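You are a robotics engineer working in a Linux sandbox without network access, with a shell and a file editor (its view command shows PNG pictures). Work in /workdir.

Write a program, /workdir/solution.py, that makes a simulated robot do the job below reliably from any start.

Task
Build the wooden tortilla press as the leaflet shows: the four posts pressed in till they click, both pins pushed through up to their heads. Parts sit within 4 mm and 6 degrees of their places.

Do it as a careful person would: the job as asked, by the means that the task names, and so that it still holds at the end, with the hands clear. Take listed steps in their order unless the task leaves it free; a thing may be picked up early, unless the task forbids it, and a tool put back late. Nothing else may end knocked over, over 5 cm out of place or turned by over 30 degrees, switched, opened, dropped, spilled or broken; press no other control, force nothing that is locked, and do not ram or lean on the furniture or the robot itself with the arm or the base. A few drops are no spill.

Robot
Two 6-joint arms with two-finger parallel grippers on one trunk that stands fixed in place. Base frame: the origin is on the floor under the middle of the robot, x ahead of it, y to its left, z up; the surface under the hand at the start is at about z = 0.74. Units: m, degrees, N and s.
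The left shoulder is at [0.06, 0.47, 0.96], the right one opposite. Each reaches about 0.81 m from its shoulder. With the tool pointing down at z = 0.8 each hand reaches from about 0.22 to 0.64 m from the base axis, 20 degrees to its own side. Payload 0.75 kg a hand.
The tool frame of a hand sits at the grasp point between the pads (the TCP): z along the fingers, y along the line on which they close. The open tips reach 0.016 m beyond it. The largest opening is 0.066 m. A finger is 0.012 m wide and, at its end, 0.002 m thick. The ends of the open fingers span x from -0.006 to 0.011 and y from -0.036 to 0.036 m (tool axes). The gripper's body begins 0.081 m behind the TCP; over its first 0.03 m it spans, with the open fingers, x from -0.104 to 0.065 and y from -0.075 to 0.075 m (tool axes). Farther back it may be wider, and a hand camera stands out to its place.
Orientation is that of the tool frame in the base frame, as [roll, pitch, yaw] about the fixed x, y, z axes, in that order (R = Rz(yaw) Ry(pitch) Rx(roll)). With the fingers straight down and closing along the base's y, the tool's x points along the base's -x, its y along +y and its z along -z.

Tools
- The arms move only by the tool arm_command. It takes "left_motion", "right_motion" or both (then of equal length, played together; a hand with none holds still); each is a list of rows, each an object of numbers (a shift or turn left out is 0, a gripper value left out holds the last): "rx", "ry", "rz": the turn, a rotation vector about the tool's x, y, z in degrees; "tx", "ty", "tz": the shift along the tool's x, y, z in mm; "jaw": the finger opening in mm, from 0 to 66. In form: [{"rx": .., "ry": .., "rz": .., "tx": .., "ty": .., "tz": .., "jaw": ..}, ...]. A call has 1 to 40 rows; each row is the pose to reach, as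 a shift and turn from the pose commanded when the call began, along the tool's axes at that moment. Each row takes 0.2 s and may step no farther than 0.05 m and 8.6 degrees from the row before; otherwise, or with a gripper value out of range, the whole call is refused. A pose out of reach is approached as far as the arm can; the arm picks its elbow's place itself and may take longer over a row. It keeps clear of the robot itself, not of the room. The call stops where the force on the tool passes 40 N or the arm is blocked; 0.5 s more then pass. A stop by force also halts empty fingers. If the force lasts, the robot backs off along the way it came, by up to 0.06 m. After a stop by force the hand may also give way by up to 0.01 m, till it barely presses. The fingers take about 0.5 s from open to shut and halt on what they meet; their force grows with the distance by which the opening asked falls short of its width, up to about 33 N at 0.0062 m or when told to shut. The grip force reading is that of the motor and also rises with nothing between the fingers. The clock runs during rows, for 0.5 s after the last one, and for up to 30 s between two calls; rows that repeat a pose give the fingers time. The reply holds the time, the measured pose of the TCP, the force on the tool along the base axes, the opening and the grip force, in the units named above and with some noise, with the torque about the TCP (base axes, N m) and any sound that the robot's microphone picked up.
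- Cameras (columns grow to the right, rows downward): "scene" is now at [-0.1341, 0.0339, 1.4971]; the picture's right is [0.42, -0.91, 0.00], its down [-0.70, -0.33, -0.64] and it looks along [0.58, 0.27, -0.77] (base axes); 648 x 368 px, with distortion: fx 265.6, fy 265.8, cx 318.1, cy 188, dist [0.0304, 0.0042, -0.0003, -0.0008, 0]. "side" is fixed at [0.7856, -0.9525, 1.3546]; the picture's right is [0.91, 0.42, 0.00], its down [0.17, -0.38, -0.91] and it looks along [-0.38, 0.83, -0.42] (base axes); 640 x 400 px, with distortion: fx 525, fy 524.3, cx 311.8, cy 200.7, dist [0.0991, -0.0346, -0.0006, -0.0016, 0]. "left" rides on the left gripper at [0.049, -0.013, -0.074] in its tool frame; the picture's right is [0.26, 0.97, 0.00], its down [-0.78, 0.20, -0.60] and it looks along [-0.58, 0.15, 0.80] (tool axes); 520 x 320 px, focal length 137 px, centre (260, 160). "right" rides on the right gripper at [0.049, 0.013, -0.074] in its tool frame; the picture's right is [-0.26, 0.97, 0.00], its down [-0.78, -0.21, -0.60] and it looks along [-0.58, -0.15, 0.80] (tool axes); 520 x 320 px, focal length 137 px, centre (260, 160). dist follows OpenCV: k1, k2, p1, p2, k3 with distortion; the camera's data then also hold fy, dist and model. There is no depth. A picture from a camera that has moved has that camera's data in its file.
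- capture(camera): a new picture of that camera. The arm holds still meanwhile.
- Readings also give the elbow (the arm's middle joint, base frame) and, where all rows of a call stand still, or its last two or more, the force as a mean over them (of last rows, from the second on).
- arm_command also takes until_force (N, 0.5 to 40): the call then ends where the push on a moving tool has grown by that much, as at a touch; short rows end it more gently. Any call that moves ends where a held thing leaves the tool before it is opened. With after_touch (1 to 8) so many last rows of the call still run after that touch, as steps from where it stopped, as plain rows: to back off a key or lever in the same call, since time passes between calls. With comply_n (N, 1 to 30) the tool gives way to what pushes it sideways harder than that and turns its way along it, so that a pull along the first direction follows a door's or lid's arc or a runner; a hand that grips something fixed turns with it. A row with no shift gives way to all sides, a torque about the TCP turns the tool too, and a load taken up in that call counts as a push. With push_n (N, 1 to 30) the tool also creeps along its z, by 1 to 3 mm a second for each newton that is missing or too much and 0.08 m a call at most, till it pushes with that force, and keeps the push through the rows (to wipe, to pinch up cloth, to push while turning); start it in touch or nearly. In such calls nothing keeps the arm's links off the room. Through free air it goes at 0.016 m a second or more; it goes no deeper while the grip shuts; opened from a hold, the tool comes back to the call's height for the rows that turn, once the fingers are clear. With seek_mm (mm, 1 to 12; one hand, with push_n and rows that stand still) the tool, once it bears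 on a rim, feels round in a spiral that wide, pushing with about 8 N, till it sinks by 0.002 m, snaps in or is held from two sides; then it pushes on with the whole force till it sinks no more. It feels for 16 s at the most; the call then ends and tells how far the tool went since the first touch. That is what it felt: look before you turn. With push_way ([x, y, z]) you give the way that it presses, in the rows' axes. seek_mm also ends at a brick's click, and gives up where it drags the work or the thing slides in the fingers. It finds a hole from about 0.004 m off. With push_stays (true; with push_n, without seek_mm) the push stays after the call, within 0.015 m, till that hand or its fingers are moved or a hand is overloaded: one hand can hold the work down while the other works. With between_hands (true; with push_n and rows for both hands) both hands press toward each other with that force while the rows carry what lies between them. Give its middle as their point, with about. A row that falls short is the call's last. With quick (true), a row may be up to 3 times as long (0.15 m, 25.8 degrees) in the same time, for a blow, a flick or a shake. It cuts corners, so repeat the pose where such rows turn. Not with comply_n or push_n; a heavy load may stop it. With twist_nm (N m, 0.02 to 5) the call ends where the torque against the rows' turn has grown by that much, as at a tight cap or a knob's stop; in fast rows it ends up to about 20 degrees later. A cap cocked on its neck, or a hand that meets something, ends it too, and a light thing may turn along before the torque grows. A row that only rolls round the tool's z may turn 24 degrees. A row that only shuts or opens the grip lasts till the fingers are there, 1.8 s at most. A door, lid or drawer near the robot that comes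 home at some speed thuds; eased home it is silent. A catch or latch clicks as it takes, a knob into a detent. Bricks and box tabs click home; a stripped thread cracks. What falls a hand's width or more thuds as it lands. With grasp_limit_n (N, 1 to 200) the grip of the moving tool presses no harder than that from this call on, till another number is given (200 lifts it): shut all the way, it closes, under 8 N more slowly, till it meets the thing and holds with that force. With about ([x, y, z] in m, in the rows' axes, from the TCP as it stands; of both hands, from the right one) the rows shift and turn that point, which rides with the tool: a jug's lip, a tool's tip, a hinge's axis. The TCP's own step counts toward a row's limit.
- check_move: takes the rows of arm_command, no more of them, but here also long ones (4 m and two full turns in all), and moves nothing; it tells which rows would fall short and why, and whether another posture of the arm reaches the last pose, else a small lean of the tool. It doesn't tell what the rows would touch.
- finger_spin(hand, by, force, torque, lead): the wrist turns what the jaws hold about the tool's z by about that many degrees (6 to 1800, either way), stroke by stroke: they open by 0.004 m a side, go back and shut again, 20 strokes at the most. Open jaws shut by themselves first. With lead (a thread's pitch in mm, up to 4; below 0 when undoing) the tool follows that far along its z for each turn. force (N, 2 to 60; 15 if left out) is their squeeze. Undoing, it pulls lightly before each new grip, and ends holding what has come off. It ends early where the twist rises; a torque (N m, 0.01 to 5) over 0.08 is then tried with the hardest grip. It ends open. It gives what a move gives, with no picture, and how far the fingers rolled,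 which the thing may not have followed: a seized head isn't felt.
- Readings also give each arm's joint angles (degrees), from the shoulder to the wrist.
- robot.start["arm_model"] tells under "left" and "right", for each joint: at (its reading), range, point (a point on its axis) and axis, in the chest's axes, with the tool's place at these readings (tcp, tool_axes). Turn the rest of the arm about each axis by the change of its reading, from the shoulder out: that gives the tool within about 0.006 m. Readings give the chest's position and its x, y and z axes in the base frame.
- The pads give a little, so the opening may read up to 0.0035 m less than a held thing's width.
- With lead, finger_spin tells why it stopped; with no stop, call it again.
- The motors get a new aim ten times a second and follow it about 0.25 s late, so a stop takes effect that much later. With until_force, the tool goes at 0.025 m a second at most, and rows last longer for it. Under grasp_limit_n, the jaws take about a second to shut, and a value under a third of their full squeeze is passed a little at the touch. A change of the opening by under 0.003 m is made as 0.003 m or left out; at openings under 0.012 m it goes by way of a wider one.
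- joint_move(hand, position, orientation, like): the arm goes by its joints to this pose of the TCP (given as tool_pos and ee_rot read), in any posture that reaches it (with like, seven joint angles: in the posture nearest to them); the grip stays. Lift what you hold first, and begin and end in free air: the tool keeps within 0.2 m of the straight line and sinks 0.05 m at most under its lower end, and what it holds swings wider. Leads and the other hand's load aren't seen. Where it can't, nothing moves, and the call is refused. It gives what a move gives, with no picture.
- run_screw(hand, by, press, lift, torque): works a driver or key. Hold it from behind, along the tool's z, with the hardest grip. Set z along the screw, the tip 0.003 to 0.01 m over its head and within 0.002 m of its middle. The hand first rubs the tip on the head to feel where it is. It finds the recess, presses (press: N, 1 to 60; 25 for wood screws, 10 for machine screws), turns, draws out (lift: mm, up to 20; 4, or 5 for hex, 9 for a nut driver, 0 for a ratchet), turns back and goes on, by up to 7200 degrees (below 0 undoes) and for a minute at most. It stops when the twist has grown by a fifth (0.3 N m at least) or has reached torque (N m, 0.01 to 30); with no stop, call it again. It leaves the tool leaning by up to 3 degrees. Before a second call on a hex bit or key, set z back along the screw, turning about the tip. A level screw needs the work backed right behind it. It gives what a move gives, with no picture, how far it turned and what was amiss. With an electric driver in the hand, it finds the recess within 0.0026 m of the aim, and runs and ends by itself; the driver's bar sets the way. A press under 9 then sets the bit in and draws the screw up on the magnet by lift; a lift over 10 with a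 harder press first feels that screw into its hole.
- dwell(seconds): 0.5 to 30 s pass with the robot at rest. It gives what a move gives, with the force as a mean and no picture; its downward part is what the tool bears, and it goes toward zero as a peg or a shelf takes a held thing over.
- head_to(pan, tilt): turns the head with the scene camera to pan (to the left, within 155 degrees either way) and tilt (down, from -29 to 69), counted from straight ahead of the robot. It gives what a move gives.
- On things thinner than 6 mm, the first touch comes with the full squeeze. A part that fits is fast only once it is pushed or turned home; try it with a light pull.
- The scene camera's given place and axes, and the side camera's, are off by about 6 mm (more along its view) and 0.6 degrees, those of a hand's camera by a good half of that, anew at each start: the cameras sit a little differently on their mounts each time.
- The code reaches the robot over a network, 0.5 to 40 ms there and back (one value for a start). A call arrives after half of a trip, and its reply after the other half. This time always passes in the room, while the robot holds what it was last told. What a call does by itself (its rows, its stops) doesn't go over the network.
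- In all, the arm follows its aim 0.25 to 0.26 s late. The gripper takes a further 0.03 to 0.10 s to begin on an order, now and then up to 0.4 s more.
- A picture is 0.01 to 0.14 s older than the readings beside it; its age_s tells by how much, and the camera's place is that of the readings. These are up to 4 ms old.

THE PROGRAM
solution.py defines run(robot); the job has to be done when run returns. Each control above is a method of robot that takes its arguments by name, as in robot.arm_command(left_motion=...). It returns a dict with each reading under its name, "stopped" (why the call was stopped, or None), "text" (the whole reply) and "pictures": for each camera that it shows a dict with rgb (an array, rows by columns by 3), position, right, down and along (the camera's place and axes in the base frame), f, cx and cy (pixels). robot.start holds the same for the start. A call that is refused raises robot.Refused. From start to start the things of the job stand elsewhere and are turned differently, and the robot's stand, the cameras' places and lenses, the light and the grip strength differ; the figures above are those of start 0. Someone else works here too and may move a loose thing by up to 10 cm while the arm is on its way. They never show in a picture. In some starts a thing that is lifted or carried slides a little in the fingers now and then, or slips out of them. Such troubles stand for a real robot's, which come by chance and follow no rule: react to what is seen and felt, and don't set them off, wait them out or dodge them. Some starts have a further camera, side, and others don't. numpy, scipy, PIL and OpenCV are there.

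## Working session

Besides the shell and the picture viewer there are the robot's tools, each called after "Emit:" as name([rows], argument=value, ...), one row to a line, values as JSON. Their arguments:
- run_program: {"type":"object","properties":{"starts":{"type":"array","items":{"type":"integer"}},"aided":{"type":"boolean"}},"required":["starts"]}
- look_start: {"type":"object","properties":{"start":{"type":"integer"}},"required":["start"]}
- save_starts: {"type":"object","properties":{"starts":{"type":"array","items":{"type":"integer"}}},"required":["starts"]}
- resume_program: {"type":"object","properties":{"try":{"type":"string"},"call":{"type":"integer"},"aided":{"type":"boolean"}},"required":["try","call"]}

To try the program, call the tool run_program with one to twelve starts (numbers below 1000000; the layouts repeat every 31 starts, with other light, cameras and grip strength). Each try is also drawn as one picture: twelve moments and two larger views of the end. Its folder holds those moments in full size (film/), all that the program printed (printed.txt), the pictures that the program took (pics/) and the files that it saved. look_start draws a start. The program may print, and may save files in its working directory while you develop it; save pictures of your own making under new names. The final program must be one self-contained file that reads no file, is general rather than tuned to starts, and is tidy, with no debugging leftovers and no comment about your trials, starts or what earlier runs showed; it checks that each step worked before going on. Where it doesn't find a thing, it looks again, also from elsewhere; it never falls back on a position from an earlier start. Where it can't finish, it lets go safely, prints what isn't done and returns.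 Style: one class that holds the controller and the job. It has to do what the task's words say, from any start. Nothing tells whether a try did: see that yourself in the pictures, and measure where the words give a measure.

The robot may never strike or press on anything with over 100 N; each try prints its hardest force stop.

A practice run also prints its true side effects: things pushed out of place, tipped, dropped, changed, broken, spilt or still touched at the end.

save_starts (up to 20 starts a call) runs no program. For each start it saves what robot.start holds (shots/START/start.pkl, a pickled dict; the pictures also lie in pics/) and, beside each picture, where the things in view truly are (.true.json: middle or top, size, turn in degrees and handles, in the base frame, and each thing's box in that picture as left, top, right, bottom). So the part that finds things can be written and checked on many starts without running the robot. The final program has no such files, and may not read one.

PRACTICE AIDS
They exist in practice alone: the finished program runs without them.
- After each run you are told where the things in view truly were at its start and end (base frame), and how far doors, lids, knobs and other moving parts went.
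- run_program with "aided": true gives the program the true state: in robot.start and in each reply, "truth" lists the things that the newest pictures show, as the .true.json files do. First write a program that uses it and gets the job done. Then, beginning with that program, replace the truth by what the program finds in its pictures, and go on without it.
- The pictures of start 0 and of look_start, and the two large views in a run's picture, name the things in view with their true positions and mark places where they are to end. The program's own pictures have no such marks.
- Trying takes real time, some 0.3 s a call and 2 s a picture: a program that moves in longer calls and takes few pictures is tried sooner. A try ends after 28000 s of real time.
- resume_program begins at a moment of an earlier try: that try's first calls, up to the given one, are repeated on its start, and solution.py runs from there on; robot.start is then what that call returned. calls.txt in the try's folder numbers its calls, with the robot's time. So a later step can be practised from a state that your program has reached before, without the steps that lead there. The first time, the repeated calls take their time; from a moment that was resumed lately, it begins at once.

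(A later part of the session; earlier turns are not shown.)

```bash
cd /workdir && ls && wc -l src/*.py
```

```text
dev
mk
mkdev
pics
py
runs
shots
solution.py
src
start0
tmp
   268 src/a_geom.py
   209 src/b_shapes.py
    28 src/bb_steps.py
   205 src/c_vision.py
   159 src/cc_detect.py
   284 src/d_sense.py
   197 src/e_find.py
   188 src/f_move.py
   139 src/g_plan.py
   151 src/h_hands.py
   120 src/hh_drag.py
   209 src/i_fit.py
    91 src/j_job.py
  2248 total
```

```bash
cd /workdir && cat src/a_geom.py src/b_shapes.py src/bb_steps.py
```

```text
"""Builds the wooden tortilla press with two arms.

One Kalman filter holds the poses of all things and the errors of the arms and cameras. It is fed by fitting the
edges of solid models to the pictures. Grasps, handovers and paths are searched for on that estimate.
Lengths are in metres and angles in degrees, except in the shapes, which are drawn in millimetres.
"""
from functools import lru_cache
from types import SimpleNamespace as Record

import cv2
import numpy as np
from scipy.linalg import block_diag
from scipy.ndimage import gaussian_filter
from scipy.spatial import ConvexHull
from scipy.spatial.transform import Rotation

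MM = 0.001
TABLE = 0.74
X, Y, Z = np.eye(3)
norm = np.linalg.norm


# ---------------------------------------------------------------- poses

def shift(*offset):
    """The pose(s) that only shift, given as x, y, z or as an array of vectors."""
    offset = np.asarray(offset if len(offset) == 3 else offset[0], float)
    pose = np.tile(np.eye(4), offset.shape[:-1] + (1, 1))
    pose[..., :3, 3] = offset
    return pose


def turn(axis, degrees):
    """The pose(s) that only turn about a unit axis."""
    angle = np.radians(degrees)[..., None, None]
    cross = np.zeros((4, 4))
    cross[:3, :3] = np.cross(np.eye(3), axis)
    return np.eye(4) + np.sin(angle) * cross + (1 - np.cos(angle)) * (cross @ cross)


def frame(y_axis, z_axis, origin=(0, 0, 0)):
    pose = shift(origin)
    pose[:3, :3] = np.c_[np.cross(y_axis, z_axis), y_axis, z_axis]
    return pose


def inverse(pose):
    result = pose.copy()
    result[..., :3, :3] = np.swapaxes(pose[..., :3, :3], -1, -2)
    result[..., :3, 3:] = -result[..., :3, :3] @ pose[..., :3, 3:]
    return result


def apply(pose, points):
    return points @ np.swapaxes(pose[..., :3, :3], -1, -2) + pose[..., None, :3, 3]


def from_twist(twist):
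    """A pose from a shift and a rotation vector in radians."""
    pose = shift(twist[:3])
    pose[:3, :3] = cv2.Rodrigues(np.array(twist[3:], float))[0]
    return pose


def to_twist(pose):
    return np.r_[pose[:3, 3], Rotation.from_matrix(pose[:3, :3]).as_rotvec()]


def adjoint(pose):
    rotation = pose[:3, :3]
    return np.block([[rotation, np.cross(np.eye(3), pose[:3, 3]) @ rotation], [np.zeros((3, 3)), rotation]])


def spread(millimetres, degrees):
    """The covariance of a twist with these standard deviations."""
    return np.diag(np.r_[np.ones(3) * millimetres * MM, np.ones(3) * np.radians(degrees)] ** 2)


def unit(vector):
    return vector / (norm(vector, axis=-1, keepdims=True) + 1e-12)


def angle_between(a, b):
    return np.degrees(np.arccos(np.clip((a * b).sum(-1), -1, 1)))


# ---------------------------------------------------------------- the arms

SHOULDERS = {"left": np.array([0.06, 0.47, 0.96]), "right": np.array([0.06, -0.47, 0.96])}
UPPER_ARM, ELBOW_SET, FOREARM, HAND = 0.30585, 11.227, 0.3, 0.1998
JOINT_AXES = (Z, Y, Y, Z, Y, Z)
LINKS = (shift(0, 0, 0), shift(0, 0, 0), shift(UPPER_ARM * turn(Y, ELBOW_SET)[:3, 2]), shift(0, 0, 0),
         shift(0, 0, FOREARM), shift(0, 0, 0))
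STIFFNESS = np.radians([43, 265, 227, 10, 37, 10.4])
JOINT_RANGE = np.array([[-175, -104, 2, -175, -105, -175], [175, 70, 178, 175, 126, 175.0]])


def chain(side, joints):
    """The frames of the six joints and of the tool."""
    frames, pose = [], shift(SHOULDERS[side])
    for i, (link, axis) in enumerate(zip(LINKS, JOINT_AXES)):
        pose = pose @ link @ turn(axis, joints[..., i])
        frames.append(pose)
    return frames + [pose @ shift(0, 0, HAND)]


def joint_torques(frames, point, force):
    """The torque about each joint of a force at a point of the hand."""
    return np.array([joint[:3, :3] @ axis @ np.cross(point - joint[:3, 3], force)
                     for joint, axis in zip(frames, JOINT_AXES)])


def telling(side, joints):
    """A matrix that keeps the part of a change of the joints which shows at the tool."""
    frames = chain(side, joints)
    axes = np.array([joint[:3, :3] @ axis for joint, axis in zip(frames, JOINT_AXES)])
    moves = np.c_[np.radians(np.cross(axes, frames[6][:3, 3] - np.array(frames)[:6, :3, 3])) / MM, 3 * axes]
    return np.linalg.solve(moves @ moves.T + 1.5 * np.eye(6), moves @ moves.T)


def gravity_torques(frames, payload):
    """The torque of the arm's weight and of a payload about each joint."""
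    places = [frames[2][:3, 3], frames[4][:3, 3], (frames[4][:3, 3] + frames[6][:3, 3]) / 2, frames[6][:3, 3]]
    weights = 9.81 * np.array([1.0, 0.7, 0.7, payload])
    return np.array([frames[i][:3, :3] @ JOINT_AXES[i] @ np.cross(weights @ (places - frames[i][:3, 3]) if i < 2 else
                                                                  weights[1:] @ (places[1:] - frames[i][:3, 3]), -Z)
                     for i in range(6)])


def hand_camera_mount(side):
    way = 1 if side == "left" else -1
    pose = shift(0.0487, -0.0128 * way, -0.0742)
    pose[:3, :3] = Rotation.from_matrix([[0.2561 * way, -0.7752, -0.5774], [0.9666, 0.2049 * way, 0.1538 * way],
                                         [-0.0009 * way, -0.5975, 0.8018]]).as_matrix()
    return pose


def postures(side, tool):
    """The joint angles that reach the tool pose(s), for both ways to bend the wrist; NaN out of reach."""
    wrist = tool[..., :3, 3] - HAND * tool[..., :3, 2] - SHOULDERS[side]
    waist = np.degrees(np.arctan2(wrist[..., 1], wrist[..., 0]))
    cosine = ((wrist ** 2).sum(-1) - UPPER_ARM ** 2 - FOREARM ** 2) / (2 * UPPER_ARM * FOREARM)
    bend = np.arccos(np.where(np.abs(cosine) < 1, cosine, np.nan))
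    lean = (np.arctan2(norm(wrist[..., :2], axis=-1), wrist[..., 2])
            - np.arctan2(FOREARM * np.sin(bend), UPPER_ARM + FOREARM * cosine))
    shoulder, elbow = np.degrees(lean) - ELBOW_SET, np.degrees(bend) + ELBOW_SET
    rest = turn(Y, -shoulder - elbow) @ turn(Z, -waist) @ tool
    pitch = np.degrees(np.arccos(np.clip(rest[..., 2, 2], -1, 1)))
    return np.stack([np.stack([waist, shoulder, elbow,
                               np.degrees(np.arctan2(way * rest[..., 1, 2], way * rest[..., 0, 2])), way * pitch,
                               np.degrees(np.arctan2(way * rest[..., 2, 1], -way * rest[..., 2, 0]))], -1)
                     for way in (1, -1)], -2)


def strain(joints):
    """How awkward a posture is: grows near the joints' stops and near straight joints, infinite beyond."""
    room = np.minimum(joints - JOINT_RANGE[0], JOINT_RANGE[1] - joints)
    room = np.concatenate([(room - [3, 1.5, 3, 5, 4, 5]) / [10, 5, 10, 20, 12, 15],
                           (joints[..., 2:3] - ELBOW_SET - 13) / 22, (np.abs(joints[..., 4:5]) - 10) / 20], -1)
    cost = (2 * np.clip(1 - room, 0, 1) ** 2).sum(-1) + (joints[..., 3] / 110) ** 2 + 0.3 * (joints[..., 4] < 0)
    return np.where((room > 0).all(-1), cost, np.inf)


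# ---------------------------------------------------------------- shapes

COLOURS = dict(table=(205, 165, 115), brown=(180, 108, 70), green=(70, 170, 70), red=(235, 65, 65),
               yellow=(250, 215, 60), pine=(245, 215, 155), beech=(225, 188, 122), hole=(45, 25, 18),
               pine_hole=(110, 75, 40), green_hole=(18, 45, 16), red_hole=(70, 14, 12),
               black=(45, 42, 45), steel=(240, 235, 228), robot=(35, 33, 35),
               green_dot=(90, 200, 90), red_dot=(240, 90, 90), paper=(235, 235, 235))


def box(x0, x1, y0, y1, z0, z1):
    return [(x, y, z) for x in (x0, x1) for y in (y0, y1) for z in (z0, z1)]


def arc(u, v, radius, start=0, end=360, pieces=16):
    angles = np.radians(np.linspace(start, end, pieces + 1))
    return list(zip(u + radius * np.cos(angles), v + radius * np.sin(angles)))


def along_y(profile, *ys):
    return [(x, y, z) for x, z in profile for y in ys]


def make_solid(corners, colour):
    """A convex solid with its planes and with samples of its edges: place, way, both normals, length."""
    corners = np.unique(np.round(np.array(corners, float) * MM, 7), axis=0)
    hull = ConvexHull(corners)
    planes = hull.equations[np.unique(np.round(hull.equations, 4), axis=0, return_index=True)[1]]
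    samples = []
    for i, face in enumerate(hull.simplices):
        for k, j in enumerate(hull.neighbors[i]):
            normals = hull.equations[[i, j], :3]
            a, b = corners[np.delete(face, k)]
            length = norm(b - a)
            if j > i and normals[0] @ normals[1] < 0.9995 and length > 1.2 * MM:
                count = int(np.clip(round(length / (1.5 * MM)), 1, 100))
                samples += [np.r_[a + (b - a) * (n + 0.5) / count, (b - a) / length, normals.ravel(), length / count]
                            for n in range(count)]
    return Record(corners=corners, planes=planes, colour=COLOURS[colour], edges=np.array(samples),
                  faces=corners[hull.simplices], normals=hull.equations[:, :3])


def make_model(*parts, creases=True):
    """What a camera sees of a thing: a set of coloured convex solids, with or without the edges within a colour."""
    solids = [make_solid(*part) for part in parts]
    most = max(len(solid.planes) for solid in solids)
    corners = np.vstack([solid.corners for solid in solids])
    middle = (corners.min(0) + corners.max(0)) / 2
    return Record(planes=np.array([solid.planes[np.arange(most) % len(solid.planes)] for solid in solids]),
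                  colours=np.array([solid.colour for solid in solids], float),
                  edges=np.vstack([solid.edges for solid in solids]),
                  owner=np.concatenate([[i] * len(solid.edges) for i, solid in enumerate(solids)]),
                  corners=corners, middle=middle, radius=norm(corners - middle, axis=1).max(), creases=creases,
                  solids=solids)


def surface(model, count=400):
    """Points spread over the outside of a model, with their normals, their solids and the area of each."""
    faces, normals = (np.vstack([getattr(solid, name) for solid in model.solids]) for name in ("faces", "normals"))
    owners = np.concatenate([[i] * len(solid.faces) for i, solid in enumerate(model.solids)])
    areas = np.cumsum(norm(np.cross(faces[:, 1] - faces[:, 0], faces[:, 2] - faces[:, 0]), axis=1) / 2)
    index = np.searchsorted(areas, (np.arange(count) + 0.5) / count * areas[-1])
    points = np.einsum("nk,nkc->nc", np.random.default_rng(0).dirichlet(np.ones(3), count), faces[index])
    beyond = model.planes[..., :3] @ (points + 1e-5 * normals[index]).T + model.planes[..., 3:]
    outside = (beyond.max(1) > 0).all(0)
    return Record(points=points[outside], normals=normals[index][outside], solids=owners[index][outside],
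                  area=areas[-1] / count)


def make_blocks(*bounds):
    """What a thing takes up: boxes, each as its pose and half sizes."""
    return [(shift(np.reshape(b, (3, 2)).mean(1) * MM), np.diff(np.reshape(b, (3, 2))).ravel() * MM / 2)
            for b in bounds]


def skin(blocks, step):
    """Points on the faces of boxes."""
    points = []
    for pose, half in blocks:
        grid = np.stack(np.meshgrid(*[np.linspace(-1, 1, int(np.ceil(2 * h / step)) + 1) for h in half]), -1)
        grid = grid.reshape(-1, 3)
        points.append(apply(pose, grid[np.abs(grid).max(1) == 1] * half))
    return np.vstack(points)


def placed(pose, blocks):
    return [(pose @ own, half) for own, half in blocks]


def distances(points, blocks, limit=0.03):
    """Each point's distance from the nearest box, negative inside, and at most the limit."""
    flat = points.reshape(-1, 3).astype(np.float32)
    result = np.full(len(flat), limit, np.float32)
    if len(flat):
        columns = np.ascontiguousarray(flat.T)
        low, high = columns.min(1), columns.max(1)
        for pose, half in blocks:
            middle, extent = pose[:3, 3], np.abs(pose[:3, :3]) @ half + limit
            if (middle + extent > low).all() and (middle - extent < high).all():
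                near = np.flatnonzero(np.logical_and.reduce(
                    [np.abs(columns[i] - np.float32(middle[i])) < extent[i] for i in range(3)]))
                beyond = np.abs(pose[:3, :3].T @ (columns[:, near] - middle[:, None])) - half[:, None]
                gap = norm(np.maximum(beyond, 0), axis=0) + np.minimum(beyond.max(0), 0)
                result[near] = np.minimum(result[near], gap)
    return result.reshape(points.shape[:-1])


PAD = np.array([(x, 0, z) for z in range(-7, 16, 2) for x in range(-5, 14, 2)
                if -1 - 0.18 * (16 - z) <= x <= 9 + 0.22 * (16 - z)]) * MM
TIP, WIDEST = np.array([4, 0, 16]) * MM, 66 * MM


def make_grips(axis, width, face, points, angles=range(0, 360, 15)):
    """Tool poses that close along the axis at these points of a face, each with its width and its weakness."""
    low, high = (np.reshape(face, (3, 2)) * MM).T
    grips = []
    for point in np.array(points) * MM:
        for angle in angles:
            approach = turn(axis, angle)[:3, :3] @ (-Y if axis[2] else -Z)
            for depth in (4 * MM, 10 * MM):
                for way in (1, -1):
                    pose = frame(way * axis, approach, point + depth * approach) @ shift(-TIP)
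                    pad = apply(pose, PAD)
                    area = ((pad >= low) & (pad <= high)).all(1).sum() * 4
                    if area >= 48:
                        grips.append((pose, width * MM, 90 / area))
    return grips


def make_shape(parts, bounds, grips=(), symmetry=(Z, 1), lead=(0, 0, 0), centre=(0, 0, 0), mass=0.0,
               blur=(0.25, 0.2), lies=((X, 0),), wobble=(0.3, 0.2), hole=None):
    """A kind of thing. Its lead is the point that has to find its place; its centre is that of its mass; its blur is
    how far off it may seem to be; it lies turned in one of the given ways, to within its wobble."""
    blocks = make_blocks(*bounds)
    shape = Record(model=make_model(*parts), blocks=blocks, mass=mass, blur=spread(*blur), wobble=wobble, hole=hole,
                   symmetries=turn(symmetry[0], np.arange(symmetry[1]) * 360 / symmetry[1]),
                   lead=np.array(lead) * MM, centre=np.array(centre) * MM)
    shape.holders = ("base", "board", "plate", "rest") if 0 < mass < 0.2 else ()
    shape.surface, shape.skin = surface(shape.model), skin(blocks, 14 * MM if grips else 40 * MM)
    shape.lies = np.array([turn(*way) @ shift(-shape.model.middle) for way in lies])
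    shape.lies[:, 2, 3] -= apply(shape.lies, shape.model.corners)[..., 2].min(1)
    if grips:
        poses, widths, weakness = map(np.array, zip(*grips))
        leverage = norm(apply(poses, PAD).mean(1) - shape.centre, axis=1) * mass * 250
        shape.grips = (shape.symmetries[:, None] @ poses).reshape(-1, 4, 4)
        shape.widths, shape.weakness = (np.tile(a, symmetry[1]) for a in (widths, weakness + leverage))
    return shape


def make_post(hole, tenon, colour, holds):
    points = [(0, 0, z) for z in holds]
    return make_shape(
        [(along_y(arc(0, hole, 14.7, 0, 180, 8) + [(-14.7, 0), (14.7, 0)], -7.15, 7.15), colour),
         (box(-tenon, tenon, -4.2, 4.2, -16, 0.5), "pine"),
         (along_y(arc(0, hole, 4, pieces=12), -7.18, 7.18), colour + "_hole")],
        [(-15, 15, -7.3, 7.3, 0, hole + 8), (-10, 10, -7.3, 7.3, hole, hole + 15), (-tenon, tenon, -4.2, 4.2, -16, 0)],
        make_grips(X, 30, (-1, 1, -6.5, 6.5, 0, hole + 2), points)
        + make_grips(Y, 14.6, (-14, 14, -1, 1, 0, hole + 12), points + [(0, 0, hole + 2)]),
        (Z, 2), lead=(0, 0, -16), centre=(0, 0, hole / 2 + 3), mass=0.0004 * hole, lies=((X, 90), (Y, 90), (X, 0)),
        wobble=(0.4, 0.7), hole=hole * MM)


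HINGE, POST_Y, POST_HALF = 101.7, 23.5, 7.3
LOW_HOLE, HIGH_HOLE, RIB_TOP = 31, 80, 46
SHAPES = {
    "base": make_shape(
        [(box(-130, 130, -85, 85, -22, 0), "brown")]
        + [(box(x - half, x + half, y - 4.6, y + 4.6, -1, 0.03), "hole")
           for x, half in ((-HINGE, 7.25), (HINGE, 10.6)) for y in (-POST_Y, POST_Y)]
        + [([(u, v, z) for u, v in arc(x, y, 9) for z in (-1, 0.03)], colour)
           for x, colour in ((-HINGE, "green_dot"), (HINGE, "red_dot")) for y in (-60, 60)],
        [(-130, 130, -85, 85, -22, 0)]),
    "plate": make_shape(
        [(box(-85, 85, -85, 85, 0, 15.5), "brown"),
         (along_y(arc(-HINGE, LOW_HOLE, 14.7, 90, 270, 8) + [(78, 15), (78, 45.7)], -15, 15), "brown"),
         (box(-15.2, 15.2, -5.1, 5.1, 45, 45.73), "hole"),
         (along_y(arc(-HINGE, LOW_HOLE, 4.3, pieces=12), -15.03, 15.03), "hole")],
        [(-85, 85, -85, 85, 0, 16), (-117, 78, -15, 15, 16, RIB_TOP)],
        make_grips(Y, 30, (-100, 76, -1, 1, 16, RIB_TOP), [(x, 0, 31) for x in (-15, -6, 3)], range(-45, 46, 15)),
        lead=(-HINGE, 0, LOW_HOLE), centre=(-6, 0, 15), mass=0.4),
    "short post": make_post(LOW_HOLE, 7.1, "green", (7, 16, 24)),
    "tall post": make_post(HIGH_HOLE, 10.6, "red", (9, 25, 42, 58, 72)),
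    "block": make_shape(
        [(box(-29.75, 29.75, -14.75, 14.75, 0.25, 21.75), "yellow"),
         (box(-14.5, 14.5, -4.5, 4.5, -12, 0.5), "pine")],
        [(-30, 30, -15, 15, 0, 22), (-14.5, 14.5, -4.5, 4.5, -12, 0)],
        make_grips(Y, 30, (-29, 29, -1, 1, 1, 21), [(x, 0, 12) for x in (-20, -10, 0, 10, 20)])
        + make_grips(Z, 22, (-29, 29, -14, 14, 10, 12), [(x, 0, 11) for x in (-25, 25)])
        + make_grips(X, 60, (-1, 1, -14, 14, 1, 21), [(0, 0, 12)]),
        (Z, 2), lead=(0, 0, -12), centre=(0, 0, 10), mass=0.03,
        lies=((X, 0), (X, 90), (X, 180), (X, 49), (X, 20), (Y, 20), (Y, 38), (Y, 90)), wobble=(1, 2)),
    "lever": make_shape(
        [(along_y(arc(0, 0, 12, -90, 90, 8) + [(-161, 12), (-161, -12)], -15, 15), "beech"),
         ([(x, u, v) for x, r in ((-160, 8.6), (-215, 11.8), (-226, 11), (-232, 7), (-234, 3))
           for u, v in arc(0, 0, r)], "beech"),
         (along_y(arc(0, 0, 4.3, pieces=12), -15.03, 15.03), "pine_hole")],
        [(-161, 12, -15, 15, -12, 12), (-234, -161, -12, 12, -12, 12)],
        make_grips(Y, 30, (-160, 5, -1, 1, -11, 11), [(-x, 0, 0) for x in range(30, 151, 20)], range(-60, 61, 15))
        + make_grips(Z, 24, (-160, 5, -14, 14, -1, 1), [(-x, 0, 0) for x in (50, 100, 150)], range(-45, 46, 15)),
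        (X, 2), centre=(-98, 0, 0), mass=0.1, lies=((X, 0), (X, 90))),
    "pin": make_shape(
        [(along_y(arc(0, 0, 9.2), -15.7, 0), "black"),
         (along_y(arc(0, 0, 3.9), -1, 70) + along_y(arc(0, 0, 1.8), 77, 78), "steel")],
        [(-8.5, 8.5, -16, 0, -8.5, 8.5), (-3.7, 3.7, 0, 78, -3.7, 3.7)],
        make_grips(X, 18.5, (-1, 1, -16, 0, -4, 4), [(0, -8, 0)], range(-60, 61, 15))
        + make_grips(X, 7.8, (-1, 1, 0, 69, -3, 3), [(0, y, 0) for y in (14, 27, 36, 45, 58)], range(-45, 46, 15)),
        (Y, 24), lead=(0, 78, 0), centre=(0, 27, 0), mass=0.035, blur=(0.6, 1.0), lies=((X, 0), (X, -4)),
        wobble=(1, 1)),
    "board": make_shape(
        [(box(-110, 110, -60, 60, -20, 0), "pine")]
        + [(box(x - half, x + half, y - 5.3, y + 5.3, -1, 0.03), "pine_hole")
           for x, y, half in ((-75, -30, 7.6), (0, -30, 7.6), (70, -30, 15.7), (-40, 35, 11.1), (40, 35, 11.1))],
        [(-110, 110, -60, 60, -20, 0)]),
    "rest": make_shape(
        [(box(-70, 70, -35, 35, 0, 5), "beech")] + [(box(-60, 60, y - 4.8, y + 4.8, 4, 18), "beech") for y in (-20, 25)],
        [(-70, 70, -35, 35, 0, 5)] + [(-60, 60, y - 4.8, y + 4.8, 0, 25) for y in (-20, 25)]),
    "leaflet": make_shape(
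        [([(x, y, z) for x in (-210, 210) for y, z in ((-96, 0), (-94, 0), (50, 265), (52, 264))], "paper")],
        [(-210, 210, -96 + 0.54 * z, 96, 0, z + 30) for z in range(0, 265, 30)], blur=(3, 1), wobble=(2, 1)),
}

PLATFORM = (-250, 170, -650, 650, 783, 833)
PLATFORM_MODEL, PLATFORM_BLOCKS = make_model((box(*PLATFORM), "robot")), make_blocks(PLATFORM)

# A finger's sections as z, least x, greatest x and thickness; the gripper's body; both in the tool's frame.
FINGER = ((15.85, -1.05, 8.9, 0.15), (-15, -6.6, 15.8, 11.7))
FINGER_ROOM = ((16, -2, 10, 2), (0, -6, 12.5, 8), (-15, -12, 16, 14), (-30, -20, 21, 21), (-50, -28, 32, 24),
               (-78, -21, 25, 22))
BODY = ((-33, 25, -75, 75, -105, -77), (25, 62, -20, 20, -92, -72), (-104, -30, -24, 24, -130, -90),
        (-35, 35, -35, 35, -230, -105))


def finger_corners(sections, way):
    return [(x, way * y, z) for z, x0, x1, thick in sections for x in (x0, x1) for y in (0, thick)]


def finger_skin():
    heights = np.r_[16:-8:-3, -8:-79:-7]
    sections = [np.interp(-heights, *(np.array(FINGER_ROOM)[:, [0, i]] * [-1, 1]).T) for i in (1, 2, 3)]
    return np.array([(x, y, z) for z, x0, x1, thick in zip(heights, *sections)
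                     for x in np.linspace(x0, x1, 4) for y in (0, thick)]) * MM


FINGERTIP_MODELS = [make_model((finger_corners(FINGER, way), "robot"), creases=False) for way in (1, -1)]
KNUCKLE_MODELS = [make_model((finger_corners(((-14, -7.5, 16, 12), (-34, -13, 26, 22), (-44, -17, 32, 24),
                                              (-54, -21, 32, 24), (-78, -21, 25, 24)), way), "robot"))
                  for way in (1, -1)]
BODY_MODEL = make_model(*[(box(*bounds), "robot") for bounds in BODY])
LIMB_BOUNDS = (-30, 30, -35, 35, -30, 330)
LIMB_MODEL, LIMB_BLOCKS = make_model((box(*LIMB_BOUNDS), "robot")), make_blocks(LIMB_BOUNDS)
BODY_BLOCKS = make_blocks(*BODY)
FINGER_BLOCKS = [make_blocks(*[(lower[1], lower[2], *sorted((0, way * lower[3])), lower[0], upper[0])
                               for upper, lower in zip(FINGER_ROOM, FINGER_ROOM[1:])]) for way in (1, -1)]
FINGER_SKIN, BODY_SKIN = finger_skin(), skin(BODY_BLOCKS, 30 * MM)
SKIN_MARGIN = np.clip(-0.08 * np.r_[FINGER_SKIN[:, 2], FINGER_SKIN[:, 2], BODY_SKIN[:, 2]] - 0.002, 0, 0.01)


def gripper_skin(opening):
    """Points on the gripper for the given opening(s)."""
    finger = FINGER_SKIN + np.multiply.outer(opening, Y / 2)[..., None, :]
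    return np.concatenate([finger, finger * [1, -1, 1], np.broadcast_to(BODY_SKIN, finger.shape[:-2] + BODY_SKIN.shape)], -2)


def hidden(points):
    """How far points, given in the tool's frame, are beyond the view of its camera or behind the fingers."""
    bearing = np.degrees(np.arctan2(points[..., 0] - 0.0487, points[..., 2] + 0.0742))
    return np.clip((bearing - 5) / 12, 0, 1) + np.clip((-27 - bearing) / 8, 0, 1)


def gripper_blocks(opening):
    return (BODY_BLOCKS + placed(shift(0, opening / 2, 0), FINGER_BLOCKS[0])
            + placed(shift(0, -opening / 2, 0), FINGER_BLOCKS[1]))


def make_field(blocks, bounds, cell):
    """A quick way to the distance of points from boxes."""
    low, high = np.reshape(bounds, (3, 2)).T * MM
    axes = [np.arange(a, b, cell) for a, b in zip(low, high)]
    table = distances(np.stack(np.meshgrid(*axes, indexing="ij"), -1), blocks, 0.012)
    return lambda *point: table[tuple(((point[i] - np.float32(low[i] - cell / 2)) / np.float32(cell)).astype(np.int32)
                                      .clip(0, len(axes[i]) - 1) for i in range(3))]


SWEPT_FINGER = make_field(FINGER_BLOCKS[0] + placed(shift(0, 0.004, 0), FINGER_BLOCKS[0])
                          + placed(shift(0, 0.008, 0), FINGER_BLOCKS[0]), (-44, 48, -14, 48, -94, 31), MM)
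SOLID_BODY = make_field(BODY_BLOCKS, (-120, 80, 0, 92, -250, -55), 3 * MM)


def handovers(shape, grip, width):
    """What it costs to hand the part over from this grip to each of the shape's grips."""
    relative = (inverse(grip) @ shape.grips).astype(np.float32)
    apart = np.degrees(np.arccos(relative[:, 2, 2].clip(-1, 1)))
    gap = np.where(apart > 55, shape.leeway, 0)
    finger = FINGER_SKIN + 0.008 * Y * (FINGER_SKIN[:, 1:2] > 0)
    for taken in np.unique(shape.widths):
        points = np.vstack([(finger + Y * taken / 2) * [1, way, 1] for way in (1, -1)] + [BODY_SKIN])
        for thin in (23, 1):
            rows = np.flatnonzero((shape.widths == taken) & (gap > 2.5 * MM))
            some = np.c_[points, np.ones(len(points))][::thin].T.astype(np.float32)
            x, y, z = (relative[rows, i] @ some for i in range(3))
            room = np.minimum(SWEPT_FINGER(x, np.abs(y) - np.float32(width / 2), z), SOLID_BODY(x, np.abs(y), z) - 0.003)
            gap[rows] = np.minimum(gap[rows], room.min(1))
    cost = 2 + ((apart - 105) / 50) ** 2 + 4 * np.maximum(1 - gap / 0.009, 0) ** 2
    return np.where(gap > 2.5 * MM, cost, np.inf).astype(np.float32)


def handover_table(shape):
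    """The handovers from each grip, without its like ones. A heavy part is not handed over."""
    if not hasattr(shape, "table"):
        own = len(shape.grips) // len(shape.symmetries)
        points = apply(shape.grips[:own], gripper_skin(np.minimum(shape.widths[:own] + 0.016, WIDEST)))
        leeway = 2 * (distances(points, shape.blocks) - SKIN_MARGIN).min(1) * (shape.mass < 0.2)
        shape.leeway = np.tile(leeway, len(shape.symmetries))
        shape.table = np.array([handovers(shape, *grip) for grip in zip(shape.grips[:own], shape.widths)])
    return shape.table


def make_step(name, kind, place, way, hover, rim, tilt, sight, host="base", short=0, probe=1.3, tolerance=2.0,
              joins=None):
    """A part's place on its host and the way it goes in; from how far off it starts and where its lead meets the
    rim; how well a tilted hand does for it and how much it matters to see its lead; by how much it is first left
    short of its place; how far aside it is tried, and how far aside it may end; what it joins to the posts."""
    place = shift(np.array(place) * MM)
    return Record(name=name, kind=kind, host=host, place=place, entered=shift(-way * short * MM) @ place, way=way,
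                  hover=hover * MM, rim=rim * MM, tilt=tilt, sight=sight, short=short * MM, probe=probe * MM,
                  tolerance=tolerance * MM, joins=joins, slot=kind not in ("plate", "lever"))


def pin_step(joins, x, z):
    return make_step(f"pin of the {joins}", "pin", (x, -POST_Y - POST_HALF, z), Y, 45, 26, 45, 0, short=52, probe=2.8,
                     joins=joins)


STEPS = (
    [make_step(f"{colour} post {n + 1}", kind, (x, y, 0), -Z, 45, 16, 25, 1.5)
     for colour, kind, x in (("green", "short post", -HINGE), ("red", "tall post", HINGE))
     for n, y in enumerate((-POST_Y, POST_Y))]
    + [make_step("top plate", "plate", (0, 0, 0), -Z, 110, 30, 40, 0, tolerance=2.5),
       pin_step("plate", -HINGE, LOW_HOLE),
       make_step("pressure block", "block", (0, 0, RIB_TOP), -Z, 45, 12, 35, 1, host="plate", tolerance=3),
       make_step("lever", "lever", (HINGE, 0, HIGH_HOLE), -Z, 55, 27, 40, 0),
       pin_step("lever", HINGE, HIGH_HOLE)])
UNDER_LUG = 58 * MM  # a pin that has farther than this to go has not got into the plate's lug or the lever
```

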